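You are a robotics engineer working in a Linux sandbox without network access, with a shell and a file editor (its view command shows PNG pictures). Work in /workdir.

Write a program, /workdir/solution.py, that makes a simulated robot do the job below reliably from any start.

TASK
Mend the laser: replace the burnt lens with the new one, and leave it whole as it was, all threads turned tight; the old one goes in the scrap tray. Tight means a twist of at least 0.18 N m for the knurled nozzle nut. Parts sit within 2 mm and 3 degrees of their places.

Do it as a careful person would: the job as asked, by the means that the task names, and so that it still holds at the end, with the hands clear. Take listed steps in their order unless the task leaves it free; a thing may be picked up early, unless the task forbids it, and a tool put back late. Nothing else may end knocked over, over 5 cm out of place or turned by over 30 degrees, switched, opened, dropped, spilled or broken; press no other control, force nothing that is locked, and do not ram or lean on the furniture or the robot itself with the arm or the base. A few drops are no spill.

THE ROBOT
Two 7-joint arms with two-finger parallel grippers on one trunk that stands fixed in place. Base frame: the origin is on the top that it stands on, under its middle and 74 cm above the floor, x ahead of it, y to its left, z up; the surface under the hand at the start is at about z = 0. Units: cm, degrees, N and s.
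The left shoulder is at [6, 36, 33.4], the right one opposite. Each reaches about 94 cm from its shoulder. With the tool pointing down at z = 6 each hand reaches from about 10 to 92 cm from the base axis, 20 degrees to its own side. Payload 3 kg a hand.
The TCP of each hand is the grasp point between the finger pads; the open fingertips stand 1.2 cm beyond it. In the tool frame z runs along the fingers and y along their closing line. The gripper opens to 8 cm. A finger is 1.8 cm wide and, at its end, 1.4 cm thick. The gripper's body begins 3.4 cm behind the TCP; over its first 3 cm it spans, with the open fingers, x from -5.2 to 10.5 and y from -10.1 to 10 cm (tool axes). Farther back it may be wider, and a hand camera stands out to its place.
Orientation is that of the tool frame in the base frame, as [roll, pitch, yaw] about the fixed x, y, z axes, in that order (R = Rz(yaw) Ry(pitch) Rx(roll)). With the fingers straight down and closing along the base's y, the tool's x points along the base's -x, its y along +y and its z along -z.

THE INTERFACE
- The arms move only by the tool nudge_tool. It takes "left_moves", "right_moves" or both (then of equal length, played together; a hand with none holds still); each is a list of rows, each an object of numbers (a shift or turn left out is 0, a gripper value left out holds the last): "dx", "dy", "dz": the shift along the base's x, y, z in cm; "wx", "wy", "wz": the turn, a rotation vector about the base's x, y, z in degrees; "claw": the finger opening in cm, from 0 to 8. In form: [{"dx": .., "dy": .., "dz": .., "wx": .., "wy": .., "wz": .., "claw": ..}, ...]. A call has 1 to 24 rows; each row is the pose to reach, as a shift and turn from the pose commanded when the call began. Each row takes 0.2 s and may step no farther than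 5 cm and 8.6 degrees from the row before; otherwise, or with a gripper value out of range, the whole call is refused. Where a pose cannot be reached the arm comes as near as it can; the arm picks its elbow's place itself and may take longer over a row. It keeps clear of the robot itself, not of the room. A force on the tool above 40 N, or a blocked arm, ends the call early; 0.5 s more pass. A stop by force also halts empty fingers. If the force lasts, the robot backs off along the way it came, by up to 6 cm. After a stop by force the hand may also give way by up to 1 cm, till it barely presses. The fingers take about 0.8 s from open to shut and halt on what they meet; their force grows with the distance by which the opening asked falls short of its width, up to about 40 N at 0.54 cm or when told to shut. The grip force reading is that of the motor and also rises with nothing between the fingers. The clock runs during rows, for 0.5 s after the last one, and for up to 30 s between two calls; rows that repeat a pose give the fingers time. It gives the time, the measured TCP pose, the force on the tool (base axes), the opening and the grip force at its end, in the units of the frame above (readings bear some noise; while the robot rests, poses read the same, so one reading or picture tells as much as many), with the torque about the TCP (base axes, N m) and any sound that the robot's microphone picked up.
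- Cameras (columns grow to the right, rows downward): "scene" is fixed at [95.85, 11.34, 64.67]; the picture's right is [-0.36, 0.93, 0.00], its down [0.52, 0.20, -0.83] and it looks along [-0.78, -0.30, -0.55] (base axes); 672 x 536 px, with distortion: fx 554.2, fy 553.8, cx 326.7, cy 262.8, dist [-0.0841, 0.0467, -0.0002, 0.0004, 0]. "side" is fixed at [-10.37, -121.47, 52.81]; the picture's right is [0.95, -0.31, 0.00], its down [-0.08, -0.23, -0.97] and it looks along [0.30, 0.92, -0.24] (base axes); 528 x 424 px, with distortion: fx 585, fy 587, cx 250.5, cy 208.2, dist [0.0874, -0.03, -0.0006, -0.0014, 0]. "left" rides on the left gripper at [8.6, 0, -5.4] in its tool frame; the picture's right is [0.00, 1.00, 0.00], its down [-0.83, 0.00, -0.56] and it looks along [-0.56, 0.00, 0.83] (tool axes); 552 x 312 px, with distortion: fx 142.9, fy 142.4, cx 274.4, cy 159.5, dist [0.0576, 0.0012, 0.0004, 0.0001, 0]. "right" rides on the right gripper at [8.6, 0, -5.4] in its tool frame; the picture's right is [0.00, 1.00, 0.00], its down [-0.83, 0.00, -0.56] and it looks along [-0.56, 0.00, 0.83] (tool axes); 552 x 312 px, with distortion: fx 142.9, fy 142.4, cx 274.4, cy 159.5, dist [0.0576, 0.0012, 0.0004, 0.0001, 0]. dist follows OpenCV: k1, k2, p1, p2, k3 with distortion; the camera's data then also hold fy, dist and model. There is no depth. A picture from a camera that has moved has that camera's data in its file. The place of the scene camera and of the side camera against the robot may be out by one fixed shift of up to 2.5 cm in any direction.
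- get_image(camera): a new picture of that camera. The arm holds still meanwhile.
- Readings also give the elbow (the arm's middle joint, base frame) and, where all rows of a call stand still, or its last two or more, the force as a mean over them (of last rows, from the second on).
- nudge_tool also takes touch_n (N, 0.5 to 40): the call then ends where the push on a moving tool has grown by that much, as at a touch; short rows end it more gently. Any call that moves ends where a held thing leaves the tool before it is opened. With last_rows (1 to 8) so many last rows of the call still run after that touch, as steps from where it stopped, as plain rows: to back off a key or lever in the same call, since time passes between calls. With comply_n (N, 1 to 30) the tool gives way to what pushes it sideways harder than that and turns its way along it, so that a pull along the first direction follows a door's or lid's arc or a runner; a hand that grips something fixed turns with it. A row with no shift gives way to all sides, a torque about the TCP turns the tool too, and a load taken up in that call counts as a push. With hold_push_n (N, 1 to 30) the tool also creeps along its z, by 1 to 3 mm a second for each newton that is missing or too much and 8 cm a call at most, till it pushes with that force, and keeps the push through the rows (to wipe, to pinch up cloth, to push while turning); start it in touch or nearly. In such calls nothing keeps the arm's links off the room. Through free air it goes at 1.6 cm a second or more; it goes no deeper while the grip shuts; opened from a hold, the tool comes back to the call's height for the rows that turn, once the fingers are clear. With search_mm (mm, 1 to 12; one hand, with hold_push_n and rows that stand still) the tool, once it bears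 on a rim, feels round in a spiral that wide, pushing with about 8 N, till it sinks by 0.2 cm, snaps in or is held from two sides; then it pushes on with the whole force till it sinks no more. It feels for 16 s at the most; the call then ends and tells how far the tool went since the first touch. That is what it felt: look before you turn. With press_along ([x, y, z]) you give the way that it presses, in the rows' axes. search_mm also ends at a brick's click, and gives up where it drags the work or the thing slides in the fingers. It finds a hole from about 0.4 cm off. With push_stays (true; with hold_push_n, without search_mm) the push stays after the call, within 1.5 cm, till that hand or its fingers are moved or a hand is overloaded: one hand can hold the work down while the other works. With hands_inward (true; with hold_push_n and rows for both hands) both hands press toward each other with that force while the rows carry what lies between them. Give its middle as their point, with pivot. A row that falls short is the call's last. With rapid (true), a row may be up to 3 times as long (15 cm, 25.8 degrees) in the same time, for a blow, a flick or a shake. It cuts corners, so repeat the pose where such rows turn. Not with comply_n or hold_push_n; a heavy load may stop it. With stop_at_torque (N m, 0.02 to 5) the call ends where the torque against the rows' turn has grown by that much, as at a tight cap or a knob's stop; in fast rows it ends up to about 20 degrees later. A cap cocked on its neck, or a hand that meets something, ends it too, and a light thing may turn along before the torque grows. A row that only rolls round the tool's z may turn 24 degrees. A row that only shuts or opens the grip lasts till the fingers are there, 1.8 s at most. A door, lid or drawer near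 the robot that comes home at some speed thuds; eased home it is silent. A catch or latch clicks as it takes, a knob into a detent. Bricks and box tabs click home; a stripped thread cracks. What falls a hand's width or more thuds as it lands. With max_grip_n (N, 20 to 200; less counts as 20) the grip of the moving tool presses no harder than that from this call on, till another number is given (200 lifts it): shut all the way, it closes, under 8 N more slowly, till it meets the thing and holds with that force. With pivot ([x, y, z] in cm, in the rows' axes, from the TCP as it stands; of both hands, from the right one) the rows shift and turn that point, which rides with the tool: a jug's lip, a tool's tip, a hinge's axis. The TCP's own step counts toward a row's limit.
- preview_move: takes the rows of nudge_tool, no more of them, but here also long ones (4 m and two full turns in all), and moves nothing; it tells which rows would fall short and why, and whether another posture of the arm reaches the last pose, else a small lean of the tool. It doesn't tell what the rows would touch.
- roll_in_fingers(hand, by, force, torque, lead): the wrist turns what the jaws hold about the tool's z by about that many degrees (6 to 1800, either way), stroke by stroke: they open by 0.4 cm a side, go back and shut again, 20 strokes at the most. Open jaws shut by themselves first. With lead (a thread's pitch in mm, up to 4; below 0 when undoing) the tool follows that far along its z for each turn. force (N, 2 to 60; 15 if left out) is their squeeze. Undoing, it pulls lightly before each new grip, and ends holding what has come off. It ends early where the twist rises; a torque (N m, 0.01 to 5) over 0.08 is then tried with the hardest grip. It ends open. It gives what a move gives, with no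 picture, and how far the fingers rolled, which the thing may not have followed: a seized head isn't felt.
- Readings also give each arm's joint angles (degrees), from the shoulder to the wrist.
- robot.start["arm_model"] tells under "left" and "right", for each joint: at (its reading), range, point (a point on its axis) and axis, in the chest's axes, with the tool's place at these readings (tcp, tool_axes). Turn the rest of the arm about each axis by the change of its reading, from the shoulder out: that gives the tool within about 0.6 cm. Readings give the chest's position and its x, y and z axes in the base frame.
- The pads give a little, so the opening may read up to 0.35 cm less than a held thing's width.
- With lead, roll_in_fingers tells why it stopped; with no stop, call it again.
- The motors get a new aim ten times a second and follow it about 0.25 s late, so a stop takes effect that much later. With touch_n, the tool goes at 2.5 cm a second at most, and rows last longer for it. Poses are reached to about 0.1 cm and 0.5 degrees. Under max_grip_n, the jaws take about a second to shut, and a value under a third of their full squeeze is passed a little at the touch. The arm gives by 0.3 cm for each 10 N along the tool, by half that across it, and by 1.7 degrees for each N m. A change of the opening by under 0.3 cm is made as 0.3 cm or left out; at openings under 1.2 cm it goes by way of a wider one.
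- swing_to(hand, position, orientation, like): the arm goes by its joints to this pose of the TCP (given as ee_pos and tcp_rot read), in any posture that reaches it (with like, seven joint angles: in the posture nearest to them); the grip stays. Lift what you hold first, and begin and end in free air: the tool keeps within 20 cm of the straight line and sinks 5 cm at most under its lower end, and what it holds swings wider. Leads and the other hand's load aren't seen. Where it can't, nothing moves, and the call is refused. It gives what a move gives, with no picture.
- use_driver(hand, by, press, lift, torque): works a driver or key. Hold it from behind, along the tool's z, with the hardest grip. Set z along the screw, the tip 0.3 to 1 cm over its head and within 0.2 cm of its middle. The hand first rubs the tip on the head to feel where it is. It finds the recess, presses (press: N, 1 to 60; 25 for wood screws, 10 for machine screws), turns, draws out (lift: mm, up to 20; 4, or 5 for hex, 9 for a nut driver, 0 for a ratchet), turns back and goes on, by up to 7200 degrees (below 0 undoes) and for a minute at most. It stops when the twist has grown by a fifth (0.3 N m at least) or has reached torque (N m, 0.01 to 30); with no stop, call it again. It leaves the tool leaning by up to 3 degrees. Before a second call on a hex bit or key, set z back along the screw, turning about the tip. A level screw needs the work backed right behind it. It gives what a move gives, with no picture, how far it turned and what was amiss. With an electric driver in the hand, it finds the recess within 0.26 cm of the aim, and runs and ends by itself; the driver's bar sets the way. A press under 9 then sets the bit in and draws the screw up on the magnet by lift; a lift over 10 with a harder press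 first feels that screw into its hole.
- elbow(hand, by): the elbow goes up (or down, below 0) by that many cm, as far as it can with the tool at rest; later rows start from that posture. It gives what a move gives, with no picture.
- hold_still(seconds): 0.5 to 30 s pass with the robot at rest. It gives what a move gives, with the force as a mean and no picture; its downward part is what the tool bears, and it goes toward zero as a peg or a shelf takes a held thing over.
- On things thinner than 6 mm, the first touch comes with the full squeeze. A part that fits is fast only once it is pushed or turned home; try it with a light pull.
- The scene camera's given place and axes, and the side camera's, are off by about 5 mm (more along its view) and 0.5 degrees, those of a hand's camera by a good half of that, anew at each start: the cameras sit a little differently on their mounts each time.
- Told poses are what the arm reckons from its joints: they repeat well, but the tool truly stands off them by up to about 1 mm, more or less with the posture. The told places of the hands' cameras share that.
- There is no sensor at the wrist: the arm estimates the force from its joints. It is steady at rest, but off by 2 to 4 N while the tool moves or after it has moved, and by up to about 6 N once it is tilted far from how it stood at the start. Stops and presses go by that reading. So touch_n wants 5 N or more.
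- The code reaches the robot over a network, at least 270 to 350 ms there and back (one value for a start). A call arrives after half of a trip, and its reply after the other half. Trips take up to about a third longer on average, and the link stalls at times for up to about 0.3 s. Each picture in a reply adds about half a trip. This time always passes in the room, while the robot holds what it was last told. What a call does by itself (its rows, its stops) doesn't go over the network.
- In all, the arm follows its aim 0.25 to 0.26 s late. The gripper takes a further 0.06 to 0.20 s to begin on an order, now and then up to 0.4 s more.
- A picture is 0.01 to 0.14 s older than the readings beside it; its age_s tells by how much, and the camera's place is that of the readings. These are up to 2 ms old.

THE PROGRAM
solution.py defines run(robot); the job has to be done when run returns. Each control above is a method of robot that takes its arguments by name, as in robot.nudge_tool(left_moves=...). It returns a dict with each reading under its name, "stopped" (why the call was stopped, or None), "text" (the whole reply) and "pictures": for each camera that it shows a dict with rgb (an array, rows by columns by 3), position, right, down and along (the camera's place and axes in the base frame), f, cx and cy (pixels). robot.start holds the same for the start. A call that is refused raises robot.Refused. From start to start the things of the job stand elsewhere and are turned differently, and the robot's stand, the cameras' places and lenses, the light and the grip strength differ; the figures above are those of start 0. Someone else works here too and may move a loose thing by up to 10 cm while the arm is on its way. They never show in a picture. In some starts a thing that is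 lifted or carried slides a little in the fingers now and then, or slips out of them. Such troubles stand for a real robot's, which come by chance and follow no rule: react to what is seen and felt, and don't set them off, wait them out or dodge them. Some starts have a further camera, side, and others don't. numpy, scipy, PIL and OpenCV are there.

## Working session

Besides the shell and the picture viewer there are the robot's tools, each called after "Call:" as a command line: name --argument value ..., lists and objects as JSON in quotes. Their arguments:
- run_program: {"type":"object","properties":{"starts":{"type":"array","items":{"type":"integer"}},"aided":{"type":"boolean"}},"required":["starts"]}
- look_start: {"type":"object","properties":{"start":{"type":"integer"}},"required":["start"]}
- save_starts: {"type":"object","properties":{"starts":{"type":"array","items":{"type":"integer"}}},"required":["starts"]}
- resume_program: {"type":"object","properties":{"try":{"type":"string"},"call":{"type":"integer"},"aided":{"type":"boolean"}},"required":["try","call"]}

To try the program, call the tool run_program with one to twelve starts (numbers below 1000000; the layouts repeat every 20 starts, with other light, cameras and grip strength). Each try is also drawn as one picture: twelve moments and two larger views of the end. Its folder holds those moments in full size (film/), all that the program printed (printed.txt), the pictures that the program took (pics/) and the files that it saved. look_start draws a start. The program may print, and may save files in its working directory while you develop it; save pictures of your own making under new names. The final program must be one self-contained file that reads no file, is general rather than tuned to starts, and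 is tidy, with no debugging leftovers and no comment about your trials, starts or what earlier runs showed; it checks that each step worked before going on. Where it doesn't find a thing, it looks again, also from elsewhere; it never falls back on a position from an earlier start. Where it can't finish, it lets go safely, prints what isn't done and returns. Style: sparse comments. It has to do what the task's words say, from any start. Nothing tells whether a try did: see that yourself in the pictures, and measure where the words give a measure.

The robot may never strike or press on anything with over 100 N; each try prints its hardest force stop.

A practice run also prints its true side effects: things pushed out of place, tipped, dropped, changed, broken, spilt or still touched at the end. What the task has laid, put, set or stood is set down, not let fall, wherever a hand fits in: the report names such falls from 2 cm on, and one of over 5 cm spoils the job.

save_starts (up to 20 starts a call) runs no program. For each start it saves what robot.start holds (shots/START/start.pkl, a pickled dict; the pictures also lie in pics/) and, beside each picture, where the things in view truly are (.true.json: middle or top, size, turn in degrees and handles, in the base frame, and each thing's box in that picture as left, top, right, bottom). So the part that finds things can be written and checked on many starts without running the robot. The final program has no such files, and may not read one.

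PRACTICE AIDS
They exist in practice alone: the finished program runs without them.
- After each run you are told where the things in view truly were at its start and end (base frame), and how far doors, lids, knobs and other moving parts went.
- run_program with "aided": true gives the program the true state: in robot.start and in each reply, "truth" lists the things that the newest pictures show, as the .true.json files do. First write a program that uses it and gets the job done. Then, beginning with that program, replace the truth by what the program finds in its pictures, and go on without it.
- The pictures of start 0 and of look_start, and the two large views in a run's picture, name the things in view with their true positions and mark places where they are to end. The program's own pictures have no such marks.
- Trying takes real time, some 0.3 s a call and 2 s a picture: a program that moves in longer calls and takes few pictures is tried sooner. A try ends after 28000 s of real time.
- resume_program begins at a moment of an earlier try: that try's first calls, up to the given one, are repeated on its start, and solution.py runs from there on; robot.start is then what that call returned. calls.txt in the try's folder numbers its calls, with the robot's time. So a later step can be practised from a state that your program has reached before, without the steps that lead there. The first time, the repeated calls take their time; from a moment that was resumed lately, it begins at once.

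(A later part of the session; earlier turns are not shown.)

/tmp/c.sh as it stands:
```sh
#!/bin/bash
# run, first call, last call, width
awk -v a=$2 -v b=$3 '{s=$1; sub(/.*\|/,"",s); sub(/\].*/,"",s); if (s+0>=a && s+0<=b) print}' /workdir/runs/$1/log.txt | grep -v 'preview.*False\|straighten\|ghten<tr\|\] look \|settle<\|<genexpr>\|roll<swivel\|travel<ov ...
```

```bash
cd /workdir; sed -n 623,700p runs/027_start104/log.txt | cut -c1-260 | grep -v "preview.*False" ; sed -n 623,700p runs/027_start104/log.txt | grep -c "preview.*False"; cat runs/029_start4/printed.txt | cut -c1-330
```

```text
[1098|527] == take new lens
[1098|544] -> plan_pick new lens False cpu 1.3
[1110|545]    r move<travel<withdraw [20.82 19.21 27.82] yaw 135.1 tilt 0.0 F [0.3, -1.0, 1.0] Tz 0.07 w 5.95 g 0.1 q1,3,7 70 5 -60 el [ 10 -24  64]  
[1113|546]    r move<travel<withdraw [49.42 -2.56 30.4 ] yaw 82.9 tilt 0.1 F [-0.9, 0.3, 1.2] Tz 0.01 w 5.95 g 0.1 q1,3,7 49 -11 -46 el [ 13 -30  65]  
[1116|547]    r move<travel<withdraw [ 58.44 -35.63  32.85] yaw 30.1 tilt 0.2 F [0.2, 0.4, 0.1] Tz -0.01 w 5.95 g 0.1 q1,3,7 28 -27 -28 el [ 12 -37  65]  
[1118|548]    r straighten<travel<withdraw [ 58.34 -35.67  32.88] yaw 30.2 tilt 0.1 F [0.2, 0.1, -0.4] Tz 0.04 w 5.95 g 0.0 q1,3,7 0 1 -30 el [ 12 -36  66]  
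[1120|549]    r move<travel<withdraw [ 46.05 -66.1   35.44] yaw -21.9 tilt 0.3 F [1.2, -0.7, 0.0] Tz 0.06 w 5.95 g 0.1 q1,3,7 -19 -17 -13 el [  8 -39  66]  
[1124|550]    r move<travel<withdraw [ 19.03 -82.    37.99] yaw -74.2 tilt 0.0 F [0.4, -0.6, 0.4] Tz 0.07 w 5.95 g 0.0 q1,3,7 -39 -32 8 el [  1 -38  66]  
[1125|551]    r straighten<travel<withdraw [ 18.9  -81.97  38.  ] yaw -74.1 tilt 0.3 F [-0.4, -0.1, 0.4] Tz 0.03 w 5.95 g 0.0 q1,3,7 -66 -8 2 el [  5 -37  66]  
[1125|552]    preview l [  4.44 -20.36   1.97] yaw -110 tilt 0 True
[1125|552] -> plan_pick new lens True cpu 0.7
[1128|553]    l open<spread<pick_up [62.04 27.96 48.02] yaw -8.2 tilt 0.2 F [-1.2, -0.3, 0.4] Tz -0.3 w 6.72 g 0.1 q1,3,7 -21 30 0 el [15 35 65]  
[1130|554]    l move<travel<pick_up [51.76  2.8  34.28] yaw -42.1 tilt 0.3 F [-1.3, 0.2, 0.6] Tz -0.2 w 6.72 g 0.1 q1,3,7 -5 42 -4 el [15 31 65]  
[1132|555]    l straighten<travel<pick_up [51.65  2.77 34.27] yaw -42.1 tilt 0.3 F [-1.6, -0.1, 0.7] Tz -0.44 w 6.72 g 0.1 q1,3,7 10 26 -5 el [14 31 65]  
[1135|556]    l move<travel<pick_up [ 30.87 -14.64  20.44] yaw -76.1 tilt 0.1 F [-1.2, -1.0, 0.2] Tz -0.05 w 6.72 g 0.1 q1,3,7 27 37 -4 el [17 25 62]  
[1137|557]    l straighten<travel<pick_up [ 30.74 -14.62  20.39] yaw -76.0 tilt 0.2 F [-1.4, -0.3, -0.7] Tz -0.14 w 6.72 g 0.1 q1,3,7 46 18 -8 el [14 24 62]  
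[1139|558]    l move<travel<pick_up [  7.41 -20.35   8.19] yaw -106.4 tilt 0.3 F [-1.1, 1.1, 0.9] Tz 0.03 w 6.72 g 0.0 q1,3,7 63 24 -3 el [13 15 58]  ["left hand out of reach, approached as far as the arm can: row 7 (row 7: the arm would meet the robot's body;
[1140|559]    l move<travel<pick_up [  7.46 -20.35   8.22] yaw -106.3 tilt 0.1 F [-1.1, 1.0, 0.8] Tz 0.05 w 6.72 g 0.0 q1,3,7 63 24 -3 el [13 15 58]  ["left hand out of reach, approached as far as the arm can: row 1 (row 1: the arm would meet the robot's body;
[1140|560]    preview l [ 15.46 -20.35  12.22] yaw -106 tilt 0 True
[1143|561]    l move<sidestep<travel [ 15.46 -20.34   8.2 ] yaw -106.4 tilt 0.1 F [-1.8, 0.2, -0.2] Tz -0.2 w 6.72 g 0.0 q1,3,7 56 23 -12 el [16 16 57]  
[1144|562]    l move<travel<travel [  8.98 -20.56   6.2 ] yaw -108.4 tilt 0.2 F [-0.8, 0.9, 0.7] Tz -0.28 w 6.72 g 0.2 q1,3,7 63 23 -5 el [14 14 56]  ["left hand out of reach, approached as far as the arm can: row 2 (row 2: the arm would meet the robot's body;
[1145|563]    l move<travel<travel [  9.   -20.55   6.21] yaw -108.5 tilt 0.1 F [-0.3, 0.6, 1.2] Tz -0.27 w 6.72 g 0.1 q1,3,7 62 23 -5 el [14 14 56]  ["left hand out of reach, approached as far as the arm can: row 1 (row 1: the arm would meet the robot's body;
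[1145|564]    preview l [ 17.   -20.55  10.21] yaw -108 tilt 0 True
[1147|565]    l move<sidestep<travel [ 17.04 -20.57   6.15] yaw -108.7 tilt 0.0 F [-0.4, 0.1, -0.8] Tz -0.32 w 6.72 g 0.0 q1,3,7 57 21 -15 el [17 15 56]  
[1148|566]    l move<travel<travel [  9.64 -20.79   5.42] yaw -109.4 tilt 0.1 F [-2.0, -0.6, 0.5] Tz -0.25 w 6.72 g 0.0 q1,3,7 63 22 -7 el [14 14 56]  ["left hand out of reach, approached as far as the arm can: row 2 (row 2: the arm would meet the robot's body
[1149|567]    l move<travel<travel [  9.67 -20.78   5.4 ] yaw -109.4 tilt 0.1 F [-2.1, 0.2, 0.5] Tz -0.27 w 6.72 g 0.1 q1,3,7 63 22 -7 el [14 14 56]  ["left hand out of reach, approached as far as the arm can: row 1 (row 1: the arm would meet the robot's body;
[1149|567] !! Trying again: the left hand fell short.
[1149|567] == recover new lens
[1150|568]    l open<recover<persist [  9.67 -20.78   5.4 ] yaw -109.4 tilt 0.1 F [-2.0, 0.2, 0.5] Tz -0.28 w 6.72 g 0.0 q1,3,7 63 22 -7 el [14 14 56]  
[1152|569]    l recover<persist<run [  9.65 -20.74   9.36] yaw -109.4 tilt 0.1 F [-2.7, -0.9, 0.7] Tz -0.33 w 6.72 g 0.0 q1,3,7 61 25 -9 el [13 16 58]  
[1152|569] == hunt new lens
[1152|570]    preview l [  4.44 -20.36  31.  ] yaw -47 tilt 0 True
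[1156|571]    l move<travel<overviews [  4.38 -20.43  30.99] yaw -46.7 tilt 0.4 F [-1.2, 0.2, 0.0] Tz -0.2 w 6.72 g 0.0 q1,3,7 66 26 47 el [ 7 25 64]  
[1156|572] look 107 look<overviews<seek lag [ 0.05  0.   -0.01]
[1158|573]    l roll<swivel<overviews [  4.43 -20.38  31.07] yaw -106.2 tilt 0.3 F [-1.1, -0.1, 0.5] Tz -0.35 w 6.72 g 0.0 q1,3,7 63 30 -13 el [ 7 26 64]  ['left hand out of reach, approached as far as the arm can: row 3 (row 3: the arm would meet the other ar
[1158|574] look 108 look<overviews<seek lag [ 0.05 -0.03  0.  ]
[1158|575]    preview l [ 11.4  -13.1    9.45] yaw 111 tilt 0 True
[1163|576]    l move<travel<close_views [ 11.41 -13.1    9.41] yaw -8.2 tilt 0.1 F [-1.5, 0.2, 1.0] Tz -0.04 w 6.72 g 0.0 q1,3,7 70 13 81 el [10 19 61]  
[1163|577] look 109 look<close_views<examine lag [ 0.01 -0.02  0.01]
[1166|578]    l roll<swivel<close_views [ 11.46 -13.13   9.41] yaw -128.9 tilt 0.3 F [-1.1, 0.6, 0.2] Tz -0.15 w 6.72 g 0.1 q1,3,7 46 34 -28 el [15 20 61]  
[1168|579]    l straighten<swivel<close_views [ 11.34 -13.14   9.41] yaw -128.9 tilt 0.4 F [-2.6, -0.4, -0.4] Tz -0.32 w 6.72 g 0.1 q1,3,7 60 21 -35 el [12 20 61]  
[1168|580] look 110 look<close_views<examine lag [-0.04 -0.02  0.04]
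[1170|581]    l roll<swivel<close_views [ 11.24 -13.14   9.35] yaw 110.6 tilt 0.6 F [-1.3, -1.1, -1.5] Tz 0.01 w 6.72 g 0.0 q1,3,7 39 42 -142 el [17 21 60]  
[1172|582]    l straighten<swivel<close_views [ 11.15 -13.12   9.34] yaw 110.7 tilt 0.6 F [-1.7, -0.3, -0.3] Tz -0.26 w 6.72 g 0.1 q1,3,7 57 24 -152 el [12 20 61]  
[1172|583] look 111 look<close_views<examine lag [-0.08 -0.02  0.02]
[1172|583]    lying [  4.5  -20.5    0.95] -> [  4.42 -20.36   0.95] tilt 0 support 0.84
[1172|583] -> examine new lens True [  4.42 -20.36  -0.  ] [([4.7, -20.3, 1.0], 161.0, 0)]
[1172|583] == take new lens
[1178|584]    l move<travel<withdraw [42.73 -2.11 28.69] yaw -128.8 tilt 0.4 F [-0.9, -0.9, -1.4] Tz -0.35 w 6.72 g 0.1 q1,3,7 38 8 -83 el [12 30 65]  
[1183|585]    l move<travel<withdraw [61.92 27.92 47.97] yaw -8.3 tilt 0.2 F [-1.8, -0.3, 0.5] Tz -0.17 w 6.72 g 0.1 q1,3,7 17 -9 0 el [15 35 65]  
[1185|586]    l straighten<travel<withdraw [61.73 27.91 47.9 ] yaw -8.4 tilt 0.2 F [-1.4, 0.3, 0.4] Tz -0.11 w 6.72 g 0.1 q1,3,7 17 -9 0 el [14 35 65]  
[1185|589]    preview r [  4.8  -20.04   1.73] yaw 40 tilt 40 True
[1185|589] -> plan_pick new lens True cpu 0.7
[1188|590]    r open<spread<pick_up [ 18.91 -82.04  37.96] yaw -74.1 tilt 0.2 F [-1.1, -0.3, 1.0] Tz 0.01 w 6.74 g 0.0 q1,3,7 -66 -8 1 el [  5 -37  66]  
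[1191|591]    r move<travel<pick_up [ 39.52 -57.84  30.63] yaw -45.8 tilt 9.9 F [0.4, -0.3, 1.5] Tz 0.08 w 6.74 g 0.0 q1,3,7 -44 10 8 el [  5 -33  66]  
[1194|592]    r move<travel<pick_up [ 38.04 -31.54  23.35] yaw -17.2 tilt 20.0 F [-0.2, -0.9, 1.5] Tz -0.03 w 6.74 g 0.1 q1,3,7 -25 29 8 el [  3 -30  65]  
[1195|593]    r straighten<travel<pick_up [ 37.92 -31.56  23.3 ] yaw -17.2 tilt 20.0 F [-0.6, 0.0, 1.4] Tz -0.09 w 6.74 g 0.0 q1,3,7 -2 6 15 el [  3 -35  66]  
[1198|594]    r move<travel<pick_up [ 22.09 -17.36  16.08] yaw 11.4 tilt 29.9 F [0.0, -0.9, 0.7] Tz -0.07 w 6.74 g 0.1 q1,3,7 20 22 11 el [  2 -34  66]  
[1199|595]    r straighten<travel<pick_up [ 21.99 -17.33  16.07] yaw 11.4 tilt 29.8 F [-0.7, -0.9, 1.4] Tz -0.04 w 6.74 g 0.2 q1,3,7 35 6 16 el [  4 -37  66]  
19
(4.7, -20.3)
 R 25 25:j2,4/16 35:j2,4/17 45:j4/17 55:ok/18 65:B/18 75:B/19 85:B/19 95:B/19 105:B/19 115:B/19 125:B/18 135:B/18
 R 40 25:B/20 35:B/21 45:ok/22 55:ok/23 65:ok/24 75:ok/24 85:ok/24 95:ok/25 105:B/24 115:B/24 125:B/24 135:B/23
 R 55 25:B/25 35:ok/26 45:ok/27 55:ok/29 65:ok/29 75:ok/30 85:ok/30 95:B/30 105:B/30 115:B/30 125:B/29 135:B/29
(15.6, -23.1)
 R 25 -17:j4/16 -7:j4/17 3:j4/17 13:ok/18 23:B/19 33:B/19 43:B/19 53:B/19 63:B/19 73:B/19 83:B/19 93:ok/18
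 R 40 -17:B/20 -7:ok/21 3:ok/22 13:ok/23 23:ok/24 33:ok/24 43:ok/25 53:ok/25 63:ok/25 73:ok/24 83:ok/24 93:ok/23
 R 55 -17:B/25 -7:ok/27 3:ok/28 13:ok/29 23:ok/30 33:ok/30 43:ok/31 53:ok/31 63:ok/31 73:ok/30 83:ok/30 93:ok/29
 L 0 -170:left hand would fall short: row 6, 7, 8 /23 -155:left hand would fall short: row 6, 7, 8 /23 -140:left hand would fall short: row 6, 7, 8 /23 -125:left hand would fall short: row 6, 7, 8 /23 -110:left hand would fall short: row 6, 7, 8 /23 -95:left hand would fall short: row 6 (row 6/23 -80:B/23
 L -12 -170:B/20 -155:B/15 -140:B/11 -125:ok/8 -110:ok/5 -95:ok/4 -80:ok/5
 L -22 -170:B/19 -155:B/10 -140:B/2 -125:ok/-5 -110:ok/-10 -95:ok/-12 -80:ok/-11
 L -35 -170:B/19 -155:B/4 -140:ok/-10 -125:ok/-22 -110:ok/-29 -95:ok/-32 -80:ok/-31
```

```bash
cd /workdir; grep -n "stopped in row.*40\|force on the tool\|!!" runs/027_start111/log.txt | grep -v "as much as" | cut -c1-250 | head -20; grep -c "" runs/027_start111/log.txt; grep "regrip<\|stroke<" runs/027_start111/log.txt | sed -e 's/ el \[.*//' | cut -c1-150 | sed -n 1,100p
```

```text
92:[186|80] !! INJECT nozzle nut
94:[189|81] !! Trying again: the nozzle nut slipped.
164:[333|141] !! INJECT gas nozzle
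166:[337|142] !! Trying again: the gas nozzle slipped.
323:[596|273] !! INJECT new lens
325:[597|274] !! Trying again: the new lens slipped.
494:[862|409]    l regrip<tighten<screw_on [30.93 -0.36 11.73] yaw -179.8 tilt 0.5 F [-1.7, 1.6, -2.5] Tz -0.01 w 3.2 g 0.2 q1,3,7 26 28 -119 el [15 28 64] stopped in row 6 (left hand): the force on the tool passed its limit at 40 N (the readings are
495:[862|409] !! Trying again: the fingers missed the nut.
572:[1042|479]    l regrip<tighten<screw_on [30.99 -0.44 11.72] yaw 158.8 tilt 0.5 F [-1.8, 1.6, -1.1] Tz 0.09 w 3.28 g 0.1 q1,3,7 10 42 -135 el [16 29 64] stopped in row 5 (left hand): the force on the tool passed its limit at 40 N (the readings are
573:[1042|479] !! Trying again: the fingers missed the nut.
644:[1188|540] !! Trying again: the nozzle nut does not sit right.
690:[1295|579]    l regrip<screw_on<install [31.17 -0.31 11.78] yaw 10.9 tilt 0.8 F [-2.0, 1.5, -1.4] Tz -0.02 w 3.28 g 0.1 q1,3,7 36 18 72 el [14 27 64] stopped in row 10 (left hand): the force on the tool passed its limit at 40 N (the readings are 
691:[1295|579] !! Trying again: the fingers missed the nut.
758:[1430|636]    l regrip<screw_on<install [31.21 -0.42 11.86] yaw -1.0 tilt 1.2 F [-2.5, 2.0, -1.2] Tz 0.12 w 3.24 g 0.1 q1,3,7 57 -1 57 el [13 26 64] stopped in row 10 (left hand): the force on the tool passed its limit at 40 N (the readings are f
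759:[1430|636] !! Trying again: the fingers missed the nut.
869:[1650|730] !! INJECT nozzle nut
871:[1652|731] !! Trying again: the nozzle nut slipped.
977:[1825|818] !! The lens is replaced and the head is whole and tight.
982
[124|62]    l regrip<unscrew<take_out [ 30.9  -11.39  11.81] yaw 103.8 tilt 0.4 F [-1.2, 1.7, 1.3] Tz 0.01 w 2.46 g 37.6 q1,3,7 33 28 -182
[127|63]    l stroke<unscrew<take_out [ 30.92 -11.41  11.89] yaw 29.2 tilt 0.4 F [-1.3, 1.7, -0.5] Tz -0.02 w 2.46 g 38.1 q1,3,7 83 -20 83
[132|64]    l regrip<unscrew<take_out [ 30.91 -11.4   11.87] yaw 117.8 tilt 0.1 F [-2.3, 1.6, -0.3] Tz -0.01 w 2.46 g 37.4 q1,3,7 36 25 -169
[135|65]    l stroke<unscrew<take_out [ 30.92 -11.4   11.94] yaw 43.3 tilt 0.1 F [-0.1, 1.8, 0.8] Tz 0.08 w 2.46 g 38.2 q1,3,7 85 -22 96
[139|66]    l regrip<unscrew<take_out [ 30.9  -11.38  11.83] yaw 119.5 tilt 0.2 F [-1.1, 2.7, 0.7] Tz -0.05 w 2.5 g 37.8 q1,3,7 38 24 -168
[143|67]    l stroke<unscrew<take_out [ 30.94 -11.4   11.88] yaw 44.6 tilt 0.2 F [-0.7, 0.2, -0.4] Tz -0.03 w 2.5 g 38.3 q1,3,7 86 -23 97
[147|68]    l regrip<unscrew<take_out [ 30.93 -11.42  11.86] yaw 120.3 tilt 0.1 F [0.4, 1.7, -1.0] Tz 0.03 w 2.46 g 37.6 q1,3,7 38 23 -167
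[151|69]    l stroke<unscrew<take_out [ 30.92 -11.42  11.93] yaw 45.4 tilt 0.2 F [0.7, 1.5, -0.8] Tz 0.05 w 2.46 g 37.9 q1,3,7 85 -22 98
[155|70]    l regrip<unscrew<take_out [ 30.93 -11.42  11.84] yaw 119.3 tilt 0.2 F [-1.6, 0.5, -1.1] Tz 0.03 w 2.5 g 37.7 q1,3,7 37 24 -168
[158|71]    l stroke<unscrew<take_out [ 30.92 -11.42  11.91] yaw 44.8 tilt 0.3 F [-0.2, 0.9, -0.6] Tz -0.06 w 2.5 g 37.9 q1,3,7 87 -24 97
[163|72]    l regrip<unscrew<take_out [ 30.91 -11.39  11.9 ] yaw 119.4 tilt 0.2 F [-0.1, 1.8, 0.2] Tz 0.03 w 2.46 g 38.2 q1,3,7 36 25 -168
[166|73]    l stroke<unscrew<take_out [ 30.94 -11.38  12.  ] yaw 44.6 tilt 0.6 F [-0.6, 2.7, 0.4] Tz -0.08 w 2.46 g 38.5 q1,3,7 87 -24 97
[171|74]    l regrip<unscrew<take_out [ 30.91 -11.4   11.84] yaw 120.3 tilt 0.1 F [0.1, 1.3, 0.9] Tz 0.02 w 2.54 g 38.2 q1,3,7 36 25 -167
[174|75]    l stroke<unscrew<take_out [ 30.93 -11.41  11.91] yaw 45.4 tilt 0.1 F [-1.8, 1.0, 0.6] Tz -0.09 w 2.54 g 38.5 q1,3,7 86 -23 98
[178|76]    l regrip<unscrew<take_out [ 30.92 -11.42  11.87] yaw 119.7 tilt 0.1 F [-1.4, 1.3, 0.5] Tz 0.02 w 2.46 g 38.1 q1,3,7 38 24 -168
[182|77]    l stroke<unscrew<take_out [ 30.96 -11.41  11.92] yaw 44.7 tilt 0.4 F [-0.4, 0.7, 0.2] Tz -0.05 w 2.46 g 38.0 q1,3,7 85 -22 98
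[231|105]    l regrip<unscrew<take_out [30.97 -0.49 11.84] yaw 112.6 tilt 0.1 F [-1.9, 0.1, 0.4] Tz -0.02 w 2.5 g 38.3 q1,3,7 23 31 -185
[234|106]    l stroke<unscrew<take_out [30.84 -0.47 11.94] yaw 37.9 tilt 0.2 F [-5.0, 0.7, -0.3] Tz -0.07 w 2.5 g 38.0 q1,3,7 50 6 95
[239|107]    l regrip<unscrew<take_out [30.95 -0.49 11.85] yaw 114.9 tilt 0.1 F [0.3, 1.4, 0.7] Tz -0.11 w 2.46 g 37.5 q1,3,7 16 38 -181
[243|108]    l stroke<unscrew<take_out [30.87 -0.46 11.93] yaw 40.2 tilt 0.1 F [-1.0, 3.3, 0.1] Tz -0.05 w 2.46 g 38.0 q1,3,7 46 9 98
[247|109]    l regrip<unscrew<take_out [30.93 -0.47 11.85] yaw 114.7 tilt 0.2 F [0.1, 2.2, -0.9] Tz 0.02 w 2.5 g 37.6 q1,3,7 18 36 -181
[250|110]    l stroke<unscrew<take_out [30.87 -0.47 11.92] yaw 39.9 tilt 0.2 F [-0.6, 2.2, -0.9] Tz -0.04 w 2.5 g 38.4 q1,3,7 47 8 98
[255|111]    l regrip<unscrew<take_out [30.95 -0.47 11.84] yaw 114.7 tilt 0.3 F [-0.8, 0.5, -0.1] Tz 0.02 w 2.46 g 38.0 q1,3,7 18 36 -181
[258|112]    l stroke<unscrew<take_out [30.84 -0.46 11.91] yaw 40.1 tilt 0.2 F [0.3, 2.6, -2.1] Tz 0.03 w 2.46 g 37.8 q1,3,7 47 8 98
[263|113]    l regrip<unscrew<take_out [30.94 -0.48 11.86] yaw 114.1 tilt 0.3 F [-0.1, 2.4, -0.2] Tz 0.1 w 2.5 g 37.8 q1,3,7 18 36 -182
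[266|114]    l stroke<unscrew<take_out [30.86 -0.45 11.95] yaw 39.7 tilt 0.3 F [-0.6, 2.6, 0.3] Tz 0.08 w 2.5 g 37.5 q1,3,7 47 8 98
[271|115]    l regrip<unscrew<take_out [30.95 -0.49 11.85] yaw 114.2 tilt 0.1 F [-0.1, 1.2, -0.2] Tz 0.06 w 2.5 g 38.5 q1,3,7 19 35 -182
[274|116]    l stroke<unscrew<take_out [30.89 -0.48 11.92] yaw 39.4 tilt 0.2 F [-4.0, 4.3, 1.2] Tz -0.04 w 2.46 g 37.9 q1,3,7 48 8 97
[279|117]    l regrip<unscrew<take_out [30.93 -0.48 11.87] yaw 114.4 tilt 0.1 F [-1.8, 0.6, -0.4] Tz 0.04 w 2.54 g 37.7 q1,3,7 19 35 -182
[282|118]    l stroke<unscrew<take_out [30.87 -0.48 11.97] yaw 39.8 tilt 0.0 F [-3.2, 2.2, -0.1] Tz 0.03 w 2.54 g 37.8 q1,3,7 47 8 97
[287|119]    l regrip<unscrew<take_out [30.92 -0.45 11.83] yaw 115.1 tilt 0.1 F [0.7, 1.6, -0.7] Tz -0.05 w 2.46 g 37.8 q1,3,7 18 36 -181
[290|120]    l stroke<unscrew<take_out [30.93 -0.46 11.88] yaw 40.1 tilt 0.3 F [-1.3, 1.2, -1.2] Tz -0.01 w 2.46 g 37.6 q1,3,7 47 8 98
[782|377]    l stroke<screw_on<install [30.87 -0.38 11.88] yaw 115.7 tilt 0.1 F [-3.1, 4.8, 2.7] Tz 0.03 w 2.46 g 37.9 q1,3,7 22 32 -182
[793|382]    l regrip<screw_on<install [30.99 -0.38 11.83] yaw 34.6 tilt 0.1 F [-0.8, 3.5, -2.9] Tz 0.05 w 2.5 g 38.0 q1,3,7 49 6 92
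[796|383]    l stroke<screw_on<install [30.87 -0.33 11.75] yaw 109.1 tilt 0.2 F [-5.2, 2.8, -0.6] Tz -0.05 w 2.5 g 38.1 q1,3,7 20 34 -187
[801|384]    l regrip<screw_on<install [30.97 -0.39 11.83] yaw 34.5 tilt 0.3 F [-2.5, 3.4, -1.4] Tz 0.01 w 2.5 g 37.9 q1,3,7 49 6 92
[804|385]    l stroke<screw_on<install [30.9  -0.4  11.75] yaw 109.2 tilt 0.3 F [-5.6, 1.6, -0.1] Tz 0.03 w 2.5 g 38.0 q1,3,7 19 35 -187
[809|386]    l regrip<screw_on<install [30.96 -0.37 11.86] yaw 33.9 tilt 0.4 F [-3.1, 3.9, -1.5] Tz 0.01 w 2.5 g 38.0 q1,3,7 48 7 91
[812|387]    l stroke<screw_on<install [30.89 -0.33 11.78] yaw 108.4 tilt 0.2 F [-3.0, 2.8, -0.6] Tz 0.04 w 2.5 g 37.2 q1,3,7 18 36 -188
[817|388]    l regrip<screw_on<install [30.98 -0.4  11.84] yaw 34.3 tilt 0.2 F [-1.7, 2.7, -0.6] Tz -0.02 w 2.5 g 37.8 q1,3,7 48 8 92
[820|389]    l stroke<screw_on<install [30.9  -0.34 11.75] yaw 108.9 tilt 0.2 F [-4.6, 2.6, -1.5] Tz -0.14 w 2.5 g 37.6 q1,3,7 18 36 -187
[825|390]    l regrip<screw_on<install [30.99 -0.38 11.86] yaw 33.9 tilt 0.1 F [0.7, 2.9, -2.2] Tz -0.08 w 2.5 g 38.3 q1,3,7 47 8 91
[828|391]    l stroke<screw_on<install [30.89 -0.34 11.81] yaw 108.7 tilt 0.5 F [-6.2, 4.3, 1.2] Tz 0.05 w 2.5 g 38.0 q1,3,7 18 36 -187
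[833|392]    l regrip<screw_on<install [31.   -0.37 11.84] yaw 33.5 tilt 0.0 F [-2.3, 2.2, -1.2] Tz 0.01 w 2.46 g 38.0 q1,3,7 47 8 91
[836|393]    l stroke<screw_on<install [30.89 -0.35 11.77] yaw 108.0 tilt 0.3 F [-2.5, 1.3, -1.8] Tz -0.06 w 2.46 g 38.4 q1,3,7 16 38 -187
[841|394]    l regrip<tighten<screw_on [30.98 -0.4  11.82] yaw 33.0 tilt 0.3 F [-2.5, 3.2, -1.6] Tz 0.03 w 2.5 g 38.3 q1,3,7 46 9 91
[843|395]    l stroke<tighten<screw_on [30.98 -0.42 11.82] yaw 13.1 tilt 0.3 F [-1.0, 0.7, -2.0] Tz -0.05 w 2.5 g 38.0 q1,3,7 44 11 71
[844|396]    l stroke<tighten<screw_on [30.98 -0.44 11.81] yaw -7.0 tilt 0.3 F [-1.3, 1.0, -2.1] Tz -0.03 w 2.5 g 37.8 q1,3,7 42 13 52
[845|397]    l stroke<tighten<screw_on [30.97 -0.46 11.79] yaw -27.1 tilt 0.3 F [-1.8, -0.5, -1.1] Tz 0.0 w 2.5 g 37.9 q1,3,7 40 15 32
[846|398]    l stroke<tighten<screw_on [30.95 -0.48 11.78] yaw -47.1 tilt 0.1 F [-3.3, -1.8, -0.9] Tz -0.04 w 2.5 g 37.6 q1,3,7 38 17 12
[848|399]    l stroke<tighten<screw_on [30.94 -0.49 11.78] yaw -67.1 tilt 0.1 F [-3.0, -1.6, -1.3] Tz 0.03 w 2.5 g 38.2 q1,3,7 36 19 -7
[849|400]    l stroke<tighten<screw_on [30.91 -0.49 11.79] yaw -87.1 tilt 0.2 F [-2.6, -2.3, -2.0] Tz -0.01 w 2.5 g 38.2 q1,3,7 33 21 -26
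[850|401]    l stroke<tighten<screw_on [30.89 -0.49 11.79] yaw -107.1 tilt 0.3 F [-2.4, -1.1, -1.5] Tz -0.05 w 2.5 g 38.3 q1,3,7 31 24 -46
[852|402]    l stroke<tighten<screw_on [30.88 -0.47 11.79] yaw -127.1 tilt 0.1 F [-5.4, 0.1, -2.6] Tz -0.02 w 2.5 g 38.1 q1,3,7 34 21 -67
[853|403]    l stroke<tighten<screw_on [30.96 -0.4  11.78] yaw -146.9 tilt 0.1 F [-1.5, 1.3, -1.9] Tz 0.04 w 2.46 g 37.9 q1,3,7 31 23 -87
[854|404]    l stroke<tighten<screw_on [30.98 -0.42 11.78] yaw -166.3 tilt 0.1 F [0.3, -0.2, -2.6] Tz 0.23 w 2.46 g 38.1 q1,3,7 29 25 -106
[856|405]    l stroke<tighten<screw_on [31.02 -0.43 11.83] yaw 173.4 tilt 0.1 F [-0.8, -2.0, -0.9] Tz 0.12 w 2.5 g 38.3 q1,3,7 26 28 -125
[858|406]    l stroke<tighten<screw_on [30.95 -0.46 11.86] yaw 153.6 tilt 0.1 F [-2.6, 2.4, 2.1] Tz 0.17 w 2.46 g 38.2 q1,3,7 24 30 -144
[859|407]    l stroke<tighten<screw_on [31.   -0.5  11.79] yaw 133.3 tilt 0.1 F [-1.8, 0.4, 1.6] Tz 0.02 w 2.5 g 37.8 q1,3,7 21 33 -163
[860|408]    l stroke<tighten<screw_on [30.96 -0.48 11.75] yaw 113.3 tilt 0.3 F [-1.4, -2.2, -1.7] Tz 0.28 w 2.5 g 38.1 q1,3,7 18 36 -183
[862|409]    l regrip<tighten<screw_on [30.93 -0.36 11.73] yaw -179.8 tilt 0.5 F [-1.7, 1.6, -2.5] Tz -0.01 w 3.2 g 0.2 q1,3,7 26 28 -119
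[877|418]    l regrip<unscrew<take_out [30.93 -0.48 11.9 ] yaw 113.8 tilt 0.4 F [-3.1, 0.8, -1.4] Tz 0.12 w 2.5 g 38.5 q1,3,7 32 22 -186
[880|419]    l stroke<unscrew<take_out [30.85 -0.46 11.96] yaw 39.1 tilt 0.2 F [-3.2, -0.1, -2.3] Tz -0.01 w 2.46 g 38.0 q1,3,7 62 -6 94
[886|420]    l regrip<unscrew<take_out [30.92 -0.45 11.87] yaw 117.3 tilt 0.1 F [-4.4, -0.3, -2.7] Tz -0.08 w 2.5 g 37.8 q1,3,7 34 20 -183
[889|421]    l stroke<unscrew<take_out [30.88 -0.46 11.95] yaw 42.3 tilt 0.3 F [-5.0, 0.7, -1.8] Tz -0.07 w 2.5 g 38.1 q1,3,7 58 -2 98
[894|422]    l regrip<unscrew<take_out [30.94 -0.47 11.9 ] yaw 116.4 tilt 0.3 F [-2.7, 0.3, -2.4] Tz -0.07 w 2.46 g 38.0 q1,3,7 24 30 -181
[897|423]    l stroke<unscrew<take_out [30.87 -0.48 11.99] yaw 41.5 tilt 0.4 F [-5.4, -0.1, -1.6] Tz 0.05 w 2.46 g 38.1 q1,3,7 51 5 99
[902|424]    l regrip<unscrew<take_out [30.93 -0.42 11.73] yaw 114.8 tilt 0.1 F [-3.3, 0.6, -1.6] Tz -0.03 w 2.54 g 37.4 q1,3,7 16 38 -180
[906|425]    l stroke<unscrew<take_out [30.91 -0.45 11.84] yaw 40.0 tilt 0.2 F [-2.2, 3.2, -1.6] Tz -0.04 w 2.54 g 38.0 q1,3,7 46 9 98
[910|426]    l regrip<unscrew<take_out [30.93 -0.47 11.84] yaw 114.6 tilt 0.3 F [-1.9, -1.4, -1.7] Tz 0.01 w 2.46 g 38.4 q1,3,7 15 39 -180
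[914|427]    l stroke<unscrew<take_out [30.88 -0.46 11.92] yaw 40.1 tilt 0.2 F [-5.5, 0.7, -2.5] Tz -0.03 w 2.46 g 38.4 q1,3,7 45 10 98
[919|428]    l regrip<unscrew<take_out [30.94 -0.45 11.87] yaw 113.7 tilt 0.1 F [-3.5, 0.6, -1.5] Tz -0.08 w 2.5 g 37.7 q1,3,7 10 43 -179
[922|429]    l stroke<unscrew<take_out [30.89 -0.48 11.94] yaw 38.9 tilt 0.1 F [-6.4, 0.2, -2.4] Tz -0.11 w 2.5 g 37.7 q1,3,7 43 12 97
[927|430]    l regrip<unscrew<take_out [30.93 -0.45 11.87] yaw 113.9 tilt 0.2 F [-4.2, -1.0, -1.4] Tz -0.04 w 2.46 g 37.7 q1,3,7 7 46 -178
[930|431]    l stroke<unscrew<take_out [30.89 -0.46 11.95] yaw 39.2 tilt 0.1 F [-5.7, 0.4, -1.1] Tz 0.02 w 2.46 g 38.2 q1,3,7 41 14 98
[935|432]    l regrip<unscrew<take_out [30.94 -0.45 11.87] yaw 113.5 tilt 0.2 F [-4.0, -0.1, -0.5] Tz -0.05 w 2.5 g 38.1 q1,3,7 5 48 -178
[938|433]    l stroke<unscrew<take_out [30.93 -0.47 11.94] yaw 38.8 tilt 0.3 F [-1.4, 0.7, -1.8] Tz -0.04 w 2.5 g 38.2 q1,3,7 40 14 98
[964|447]    l stroke<screw_on<install [30.94 -0.46 11.83] yaw 115.3 tilt 0.1 F [0.4, 0.9, 0.7] Tz 0.05 w 2.5 g 38.0 q1,3,7 3 50 -175
[974|452]    l regrip<screw_on<install [30.99 -0.42 11.87] yaw 28.7 tilt 0.5 F [-3.0, 2.4, -1.4] Tz -0.01 w 2.54 g 38.5 q1,3,7 38 16 88
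[977|453]    l stroke<screw_on<install [30.89 -0.38 11.75] yaw 103.4 tilt 0.5 F [-4.4, 3.3, -2.1] Tz 0.0 w 2.54 g 38.3 q1,3,7 -1 53 -186
[982|454]    l regrip<screw_on<install [30.98 -0.4  11.91] yaw 27.3 tilt 0.2 F [-3.0, 2.8, -1.2] Tz -0.06 w 2.46 g 38.0 q1,3,7 38 17 87
[985|455]    l stroke<screw_on<install [30.91 -0.35 11.85] yaw 101.8 tilt 0.3 F [-4.4, 5.7, 0.9] Tz -0.02 w 2.46 g 37.8 q1,3,7 0 52 -188
[990|456]    l regrip<screw_on<install [31.01 -0.41 11.8 ] yaw 28.1 tilt 0.5 F [-2.7, 3.0, -2.1] Tz -0.01 w 2.54 g 37.7 q1,3,7 39 16 87
[993|457]    l stroke<screw_on<install [30.9  -0.3  11.74] yaw 102.8 tilt 0.4 F [-5.9, 7.0, 1.4] Tz -0.05 w 2.54 g 37.9 q1,3,7 0 52 -187
[998|458]    l regrip<screw_on<install [30.96 -0.39 11.84] yaw 27.0 tilt 0.4 F [-1.9, 1.4, -2.0] Tz 0.0 w 2.46 g 37.7 q1,3,7 38 16 86
[1002|459]    l stroke<screw_on<install [30.91 -0.37 11.75] yaw 101.9 tilt 0.3 F [-3.8, 1.4, -2.0] Tz 0.03 w 2.46 g 37.9 q1,3,7 -1 53 -187
[1006|460]    l regrip<screw_on<install [30.97 -0.42 11.91] yaw 26.9 tilt 0.4 F [-1.2, 1.2, -2.3] Tz 0.0 w 2.5 g 38.0 q1,3,7 38 17 86
[1009|461]    l stroke<screw_on<install [30.92 -0.36 11.83] yaw 101.3 tilt 0.5 F [-3.2, 2.8, -0.8] Tz 0.0 w 2.5 g 37.9 q1,3,7 1 52 -189
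[1014|462]    l regrip<screw_on<install [31.   -0.38 11.81] yaw 28.6 tilt 0.3 F [-1.6, 1.1, -2.3] Tz -0.02 w 2.46 g 38.6 q1,3,7 39 16 88
[1017|463]    l stroke<screw_on<install [30.87 -0.33 11.75] yaw 103.2 tilt 0.4 F [-3.2, 3.7, -2.4] Tz 0.04 w 2.46 g 37.9 q1,3,7 0 52 -186
[1022|464]    l regrip<tighten<screw_on [30.98 -0.43 11.83] yaw 27.3 tilt 0.3 F [-1.4, 1.8, -1.1] Tz 0.0 w 2.5 g 38.3 q1,3,7 38 16 87
[1023|465]    l stroke<tighten<screw_on [30.98 -0.45 11.83] yaw 7.3 tilt 0.3 F [-0.9, 1.6, -1.1] Tz -0.01 w 2.5 g 37.8 q1,3,7 36 18 67
[1024|466]    l stroke<tighten<screw_on [30.98 -0.47 11.82] yaw -13.0 tilt 0.3 F [-2.8, -0.2, -2.6] Tz 0.0 w 2.5 g 38.0 q1,3,7 34 20 48
[1026|467]    l stroke<tighten<screw_on [30.98 -0.48 11.82] yaw -32.9 tilt 0.2 F [-3.9, -1.7, -1.3] Tz -0.01 w 2.5 g 37.9 q1,3,7 32 22 28
[1027|468]    l stroke<tighten<screw_on [30.94 -0.47 11.81] yaw -52.9 tilt 0.3 F [-3.1, -2.0, -1.6] Tz -0.02 w 2.5 g 38.0 q1,3,7 30 25 9
[1028|469]    l stroke<tighten<screw_on [30.93 -0.48 11.81] yaw -73.0 tilt 0.3 F [-1.8, -0.8, -2.6] Tz -0.12 w 2.5 g 38.3 q1,3,7 27 27 -11
[1030|470]    l stroke<tighten<screw_on [30.91 -0.48 11.8 ] yaw -93.1 tilt 0.3 F [-3.6, -1.3, -2.2] Tz -0.06 w 2.5 g 38.1 q1,3,7 25 29 -30
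[1031|471]    l stroke<tighten<screw_on [30.89 -0.48 11.79] yaw -112.9 tilt 0.3 F [-2.8, -1.5, -1.0] Tz 0.0 w 2.5 g 37.9 q1,3,7 22 32 -50
[1032|472]    l stroke<tighten<screw_on [30.86 -0.47 11.79] yaw -133.0 tilt 0.3 F [-4.9, 1.3, 0.0] Tz -0.02 w 2.5 g 37.7 q1,3,7 20 34 -69
[1034|473]    l stroke<tighten<screw_on [30.88 -0.44 11.79] yaw -152.6 tilt 0.4 F [-4.6, -0.1, -1.5] Tz 0.16 w 2.5 g 37.7 q1,3,7 17 37 -88
```

```bash
cd /workdir; grep -l "passed its limit" runs/02[0-7]_*/log.txt | while read f; do echo $f; grep -B1 "passed its limit" $f | grep "regrip<\|stroke<" | sed -e 's/ el \[[^]]*\]//' -e 's/(the readings are from.*//' | cut -c1-230; done; grep -h "passed its limit" runs/027_start111/log.txt | head -2; grep -i "hardest\|force stop" runs/027_start111/*.txt | head
```

```text
runs/020_start4/log.txt
runs/020_start9/log.txt
runs/026_start106/log.txt
runs/026_start108/log.txt
runs/026_start109/log.txt
[194|85]    l regrip<unscrew<take_out [ 26.11 -11.41  11.87] yaw 117.3 tilt 0.2 F [-1.8, -2.8, 0.6] Tz 0.05 w 2.51 g 38.2 q1,3,7 53 14 -170  
[197|86]    l stroke<unscrew<take_out [ 26.19 -11.38  11.96] yaw 19.8 tilt 0.4 F [-1.2, -1.2, 0.7] Tz -0.02 w 2.46 g 38.3 q1,3,7 94 -26 77 stopped in row 12 (left hand): the force on the tool passed its limit at 40 N 
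runs/027_start100/log.txt
runs/027_start106/log.txt
runs/027_start111/log.txt
[860|408]    l stroke<tighten<screw_on [30.96 -0.48 11.75] yaw 113.3 tilt 0.3 F [-1.4, -2.2, -1.7] Tz 0.28 w 2.5 g 38.1 q1,3,7 18 36 -183  
[862|409]    l regrip<tighten<screw_on [30.93 -0.36 11.73] yaw -179.8 tilt 0.5 F [-1.7, 1.6, -2.5] Tz -0.01 w 3.2 g 0.2 q1,3,7 26 28 -119 stopped in row 6 (left hand): the force on the tool passed its limit at 40 N 
[1040|478]    l stroke<tighten<screw_on [30.92 -0.41 11.73] yaw 107.9 tilt 0.3 F [-3.0, -1.4, -2.3] Tz 0.34 w 2.46 g 37.7 q1,3,7 2 50 -182  
[1042|479]    l regrip<tighten<screw_on [30.99 -0.44 11.72] yaw 158.8 tilt 0.5 F [-1.8, 1.6, -1.1] Tz 0.09 w 3.28 g 0.1 q1,3,7 10 42 -135 stopped in row 5 (left hand): the force on the tool passed its limit at 40 N 
[1292|578]    l stroke<screw_on<install [31.26 -0.35 12.11] yaw -169.4 tilt 1.6 F [4.4, 5.6, 1.7] Tz -0.1 w 2.46 g 37.9 q1,3,7 12 41 -107 stopped in row 10 (left hand): the torque grew by the amount asked 
[1295|579]    l regrip<screw_on<install [31.17 -0.31 11.78] yaw 10.9 tilt 0.8 F [-2.0, 1.5, -1.4] Tz -0.02 w 3.28 g 0.1 q1,3,7 36 18 72 stopped in row 10 (left hand): the force on the tool passed its limit at 40 N 
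[1426|635]    l stroke<screw_on<install [31.18 -0.39 12.11] yaw -172.6 tilt 1.2 F [-1.3, 1.5, 0.0] Tz 0.0 w 2.46 g 37.8 q1,3,7 34 20 -116 stopped in row 11 (left hand): the torque grew by the amount asked 
[1430|636]    l regrip<screw_on<install [31.21 -0.42 11.86] yaw -1.0 tilt 1.2 F [-2.5, 2.0, -1.2] Tz 0.12 w 3.24 g 0.1 q1,3,7 57 -1 57 stopped in row 10 (left hand): the force on the tool passed its limit at 40 N 
runs/027_start118/log.txt
[862|409]    l regrip<tighten<screw_on [30.93 -0.36 11.73] yaw -179.8 tilt 0.5 F [-1.7, 1.6, -2.5] Tz -0.01 w 3.2 g 0.2 q1,3,7 26 28 -119 el [15 28 64] stopped in row 6 (left hand): the force on the tool passed its limit at 40 N (the readings are from after the  
[1042|479]    l regrip<tighten<screw_on [30.99 -0.44 11.72] yaw 158.8 tilt 0.5 F [-1.8, 1.6, -1.1] Tz 0.09 w 3.28 g 0.1 q1,3,7 10 42 -135 el [16 29 64] stopped in row 5 (left hand): the force on the tool passed its limit at 40 N (the readings are from after the  
```

```bash
cd /workdir; /tmp/c.sh 027_start111 496 582 215 | grep -v "regrip<unscrew\|stroke<unscrew"
```

```text
[504] l pulls_free<unscrew<take_out [30.95 -0.42 12.86] yaw 39.4 tilt 0.2 F [-2.2, 1.1, -3.2] w 2.54 
[505] l move<take_out<take [30.92 -0.42 14.63] yaw 39.4 tilt 0.2 F [-1.9, 1.3, -3.9] w 2.54 
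[506] l move<travel<install [30.93 -0.41 14.49] yaw 39.4 tilt 0.2 F [-2.0, 1.2, -3.1] w 2.54 
[507] l roll<install<refit [31.02 -0.38 14.51] yaw 40.7 tilt 0.3 F [-2.0, 2.1, -3.6] w 2.54 
[508] -> measure_grip nozzle nut None held [-0. 0.01 1.5 ] tilt 0.1 [([31.1, -0.4, 13.7], -138.0, 0), ([32.7, -29.8, 0.8], -21.0, 0)]
[512] l lower<install<refit [30.91 -0.45 11.95] yaw 40.7 tilt 0.1 F [-1.5, 2.5, -0.1] w 2.54 row 9: touch 
[513] l screw_on<install<refit [30.91 -0.45 11.95] yaw 40.7 tilt 0.1 F [-2.0, 3.4, 2.7] w 2.54 
[514] l stroke<screw_on<install [30.91 -0.44 11.89] yaw 115.8 tilt 0.2 F [-2.2, 3.9, 3.5] w 2.54 
[515] l pulls_free<screw_on<install [30.91 -0.44 11.89] yaw 115.9 tilt 0.2 F [-1.3, 2.4, -0.8] w 2.54 row 4: touch 
[516] l open<screw_on<install [30.92 -0.44 11.89] yaw 115.9 tilt 0.2 F [-0.9, 2.4, -0.3] w 3.24 
[518] l regrip<screw_on<install [30.95 -0.4 11.84] yaw 30.4 tilt 0.2 F [-1.5, 2.2, -0.8] w 2.5 
[519] l stroke<screw_on<install [31.3 -0.35 12.08] yaw -168.8 tilt 1.2 F [1.5, -0.1, -0.4] w 2.46 row 10: the torque grew by the amount asked 
[520] l regrip<screw_on<install [31.11 -0.28 11.7 ] yaw 35.8 tilt 1.1 F [-2.3, 4.1, -0.5] w 2.46 
[521] l stroke<screw_on<install [31.77 -0.18 12.11] yaw 14.9 tilt 0.6 F [13.3, 9.2, 6.3] w 2.46 row 3: the torque grew by the amount asked 
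[522] l regrip<screw_on<install [31.08 -0.29 11.37] yaw 40.5 tilt 0.8 F [-1.9, 3.1, -0.7] w 2.5 
[523] l stroke<screw_on<install [31.7 -0.22 11.85] yaw 15.5 tilt 1.3 F [7.4, 8.6, 6.3] w 2.46 row 3: the torque grew by the amount asked 
[524] l regrip<screw_on<install [31.18 -0.2 11.51] yaw 42.0 tilt 0.9 F [-5.8, 5.0, 1.9] w 2.46 
[525] l stroke<screw_on<install [31.81 -0.24 11.96] yaw 10.7 tilt 2.0 F [4.8, 7.7, 6.1] w 2.46 row 3: the torque grew by the amount asked 
[526] l regrip<screw_on<install [31.24 -0.13 11.5 ] yaw 43.1 tilt 1.8 F [-6.5, 5.4, -0.9] w 2.46 
[527] l stroke<screw_on<install [31.8 -0.3 11.99] yaw 7.1 tilt 3.1 F [2.4, 2.5, 4.0] w 2.46 row 3: the torque grew by the amount asked 
[528] l regrip<screw_on<install [31.27 -0.09 11.31] yaw 45.1 tilt 2.7 F [-9.2, 7.1, -0.1] w 2.46 
[529] l stroke<screw_on<install [31.87 -0.25 11.93] yaw 9.1 tilt 4.0 F [1.1, 7.0, 7.8] w 2.46 row 3: the torque grew by the amount asked 
[530] l regrip<tighten<screw_on [31.26 -0.09 11.23] yaw 47.5 tilt 3.2 F [-10.6, 10.6, 0.4] w 2.5 
[531] l stroke<tighten<screw_on [31.37 -0.21 11.23] yaw 27.5 tilt 3.5 F [-7.4, 5.7, -1.3] w 2.5 
[532] l stroke<tighten<screw_on [31.57 -0.32 11.41] yaw 9.6 tilt 4.8 F [-3.7, 1.9, -1.8] w 2.46 
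[533] l stroke<tighten<screw_on [31.95 -0.59 11.78] yaw -11.0 tilt 5.0 F [5.2, -2.2, 5.3] w 2.46 
[534] l stroke<tighten<screw_on [31.82 -0.96 11.79] yaw -32.4 tilt 3.2 F [6.3, -13.5, 2.9] w 2.46 
[535] l stroke<tighten<screw_on [31.55 -1.2 11.77] yaw -52.6 tilt 3.0 F [-1.8, -23.6, 2.0] w 2.46 
[536] l open<tighten<screw_on [31.52 -1.19 11.77] yaw -52.6 tilt 3.0 F [-1.5, 2.5, -1.1] w 3.28 
[537] l move<install<refit [31.57 -0.29 14.6 ] yaw -52.7 tilt 3.8 F [-2.5, 1.6, -2.8] w 3.28 
[538] l move<install<refit [31.51 -1.19 14.94] yaw -52.4 tilt 3.0 F [-1.0, 3.4, -1.2] w 3.28 
[539] l roll<install<refit [31.57 -1.21 14.92] yaw 179.5 tilt 2.8 F [-1.7, 1.6, -1.3] w 3.28 
[540] fit is_seated<install<refit at [30.89 -0.42 10.13] d [-0.07 -0. 0.33] [ 0.24 -1.28 -0. ] support 0.85
[540] -> is_seated nozzle nut False [30.96 -0.42 9.8 ] [([31.0, -0.5, 11.0], -159.0, 0), ([32.7, -29.8, 0.8], -21.0, 0)]
[540] !! Trying again: the nozzle nut does not sit right.
[540] == recover nozzle nut
[541] l open<recover<persist [31.57 -1.21 15.04] yaw 180.0 tilt 2.8 F [-1.7, 1.7, -1.2] w 3.28 
[542] l recover<persist<run [31.52 -1.21 19.08] yaw 180.0 tilt 2.8 F [-1.6, 1.4, -3.3] w 3.28 
[543] fit is_seated<find_again<recover at [30.85 -0.38 10.02] d [-0.1 0.03 0.22] [ 0.06 0.3 -0. ] support 0.88
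[543] -> is_seated nozzle nut True [30.96 -0.42 9.8 ] [([31.0, -0.5, 11.0], -159.0, 0), ([32.7, -29.8, 0.8], -21.0, 0)]
[543] == take nozzle nut
[544] l move<travel<approach_fitted [30.9 -0.44 14.64] yaw 179.6 tilt 0.3 F [-2.2, 0.6, -0.7] w 3.28 
[546] l move<descend_onto<approach_fitted [30.94 -0.41 12.41] yaw 179.6 tilt 0.3 F [-1.3, 1.2, -0.5] w 3.28 
[547] l move<descend_onto<approach_fitted [30.93 -0.41 11.85] yaw -180.0 tilt 0.2 F [-2.0, 1.4, 0.2] w 3.28 
[565] l pulls_free<unscrew<take_out [30.94 -0.45 12.97] yaw 38.7 tilt 0.3 F [-1.2, 0.7, -3.1] w 2.46 
[566] l move<take_out<take [30.97 -0.5 14.68] yaw 38.7 tilt 0.3 F [-1.3, 0.4, -3.5] w 2.46 
[567] l move<travel<install [30.89 -0.45 14.54] yaw 38.7 tilt 0.2 F [-0.3, 1.0, -2.6] w 2.46 
[568] l roll<install<refit [30.89 -0.45 14.53] yaw 40.6 tilt 0.2 F [-1.1, 1.1, -2.7] w 2.46 
[569] -> measure_grip nozzle nut None held [-0.06 -0.01 1.42] tilt 0.0 [([31.0, -0.5, 13.9], -31.0, 0), ([32.7, -29.8, 0.8], -21.0, 0)]
[571] l lower<install<refit [30.88 -0.44 11.85] yaw 41.0 tilt 0.1 F [-1.5, 1.0, 0.0] w 2.46 row 9: touch 
[572] l screw_on<install<refit [30.88 -0.44 11.85] yaw 41.0 tilt 0.1 F [-3.6, -0.7, 2.0] w 2.46 
[573] l stroke<screw_on<install [31.1 -0.78 11.77] yaw 115.7 tilt 0.4 F [5.4, -10.5, -3.1] w 2.46 
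[574] l pulls_free<screw_on<install [31.1 -0.79 11.76] yaw 115.7 tilt 0.4 F [-0.8, 1.5, -1.1] w 2.46 row 3: touch 
[575] l open<screw_on<install [31.1 -0.78 11.76] yaw 115.7 tilt 0.4 F [-1.2, 2.6, -1.0] w 3.24 
[577] l regrip<screw_on<install [30.92 -0.43 11.81] yaw 27.5 tilt 0.0 F [-2.6, 3.0, -1.4] w 2.46 
[578] l stroke<screw_on<install [31.26 -0.35 12.11] yaw -169.4 tilt 1.6 F [4.4, 5.6, 1.7] w 2.46 row 10: the torque grew by the amount asked 
[579] l regrip<screw_on<install [31.17 -0.31 11.78] yaw 10.9 tilt 0.8 F [-2.0, 1.5, -1.4] w 3.28 row 10: passed its limit at 40 N 
[579] !! Trying again: the fingers missed the nut.
[579] == recover nozzle nut
[580] l open<recover<persist [31.17 -0.32 11.79] yaw 10.8 tilt 0.8 F [-1.7, 1.8, -1.7] w 3.28 
[581] l recover<persist<run [31.14 -0.41 15.81] yaw 10.8 tilt 0.8 F [-0.9, 1.1, -2.9] w 3.28 
[582] fit is_seated<find_again<recover at [31. -0.4 10.2] d [0.05 0.02 0.4 ] [-0.17 0.63 -0. ] support 0.87
[582] -> is_seated nozzle nut False [30.96 -0.42 9.8 ] [([31.0, -0.5, 11.0], -155.0, 0), ([32.7, -29.8, 0.8], -21.0, 0)]
[582] == hunt nozzle nut
```

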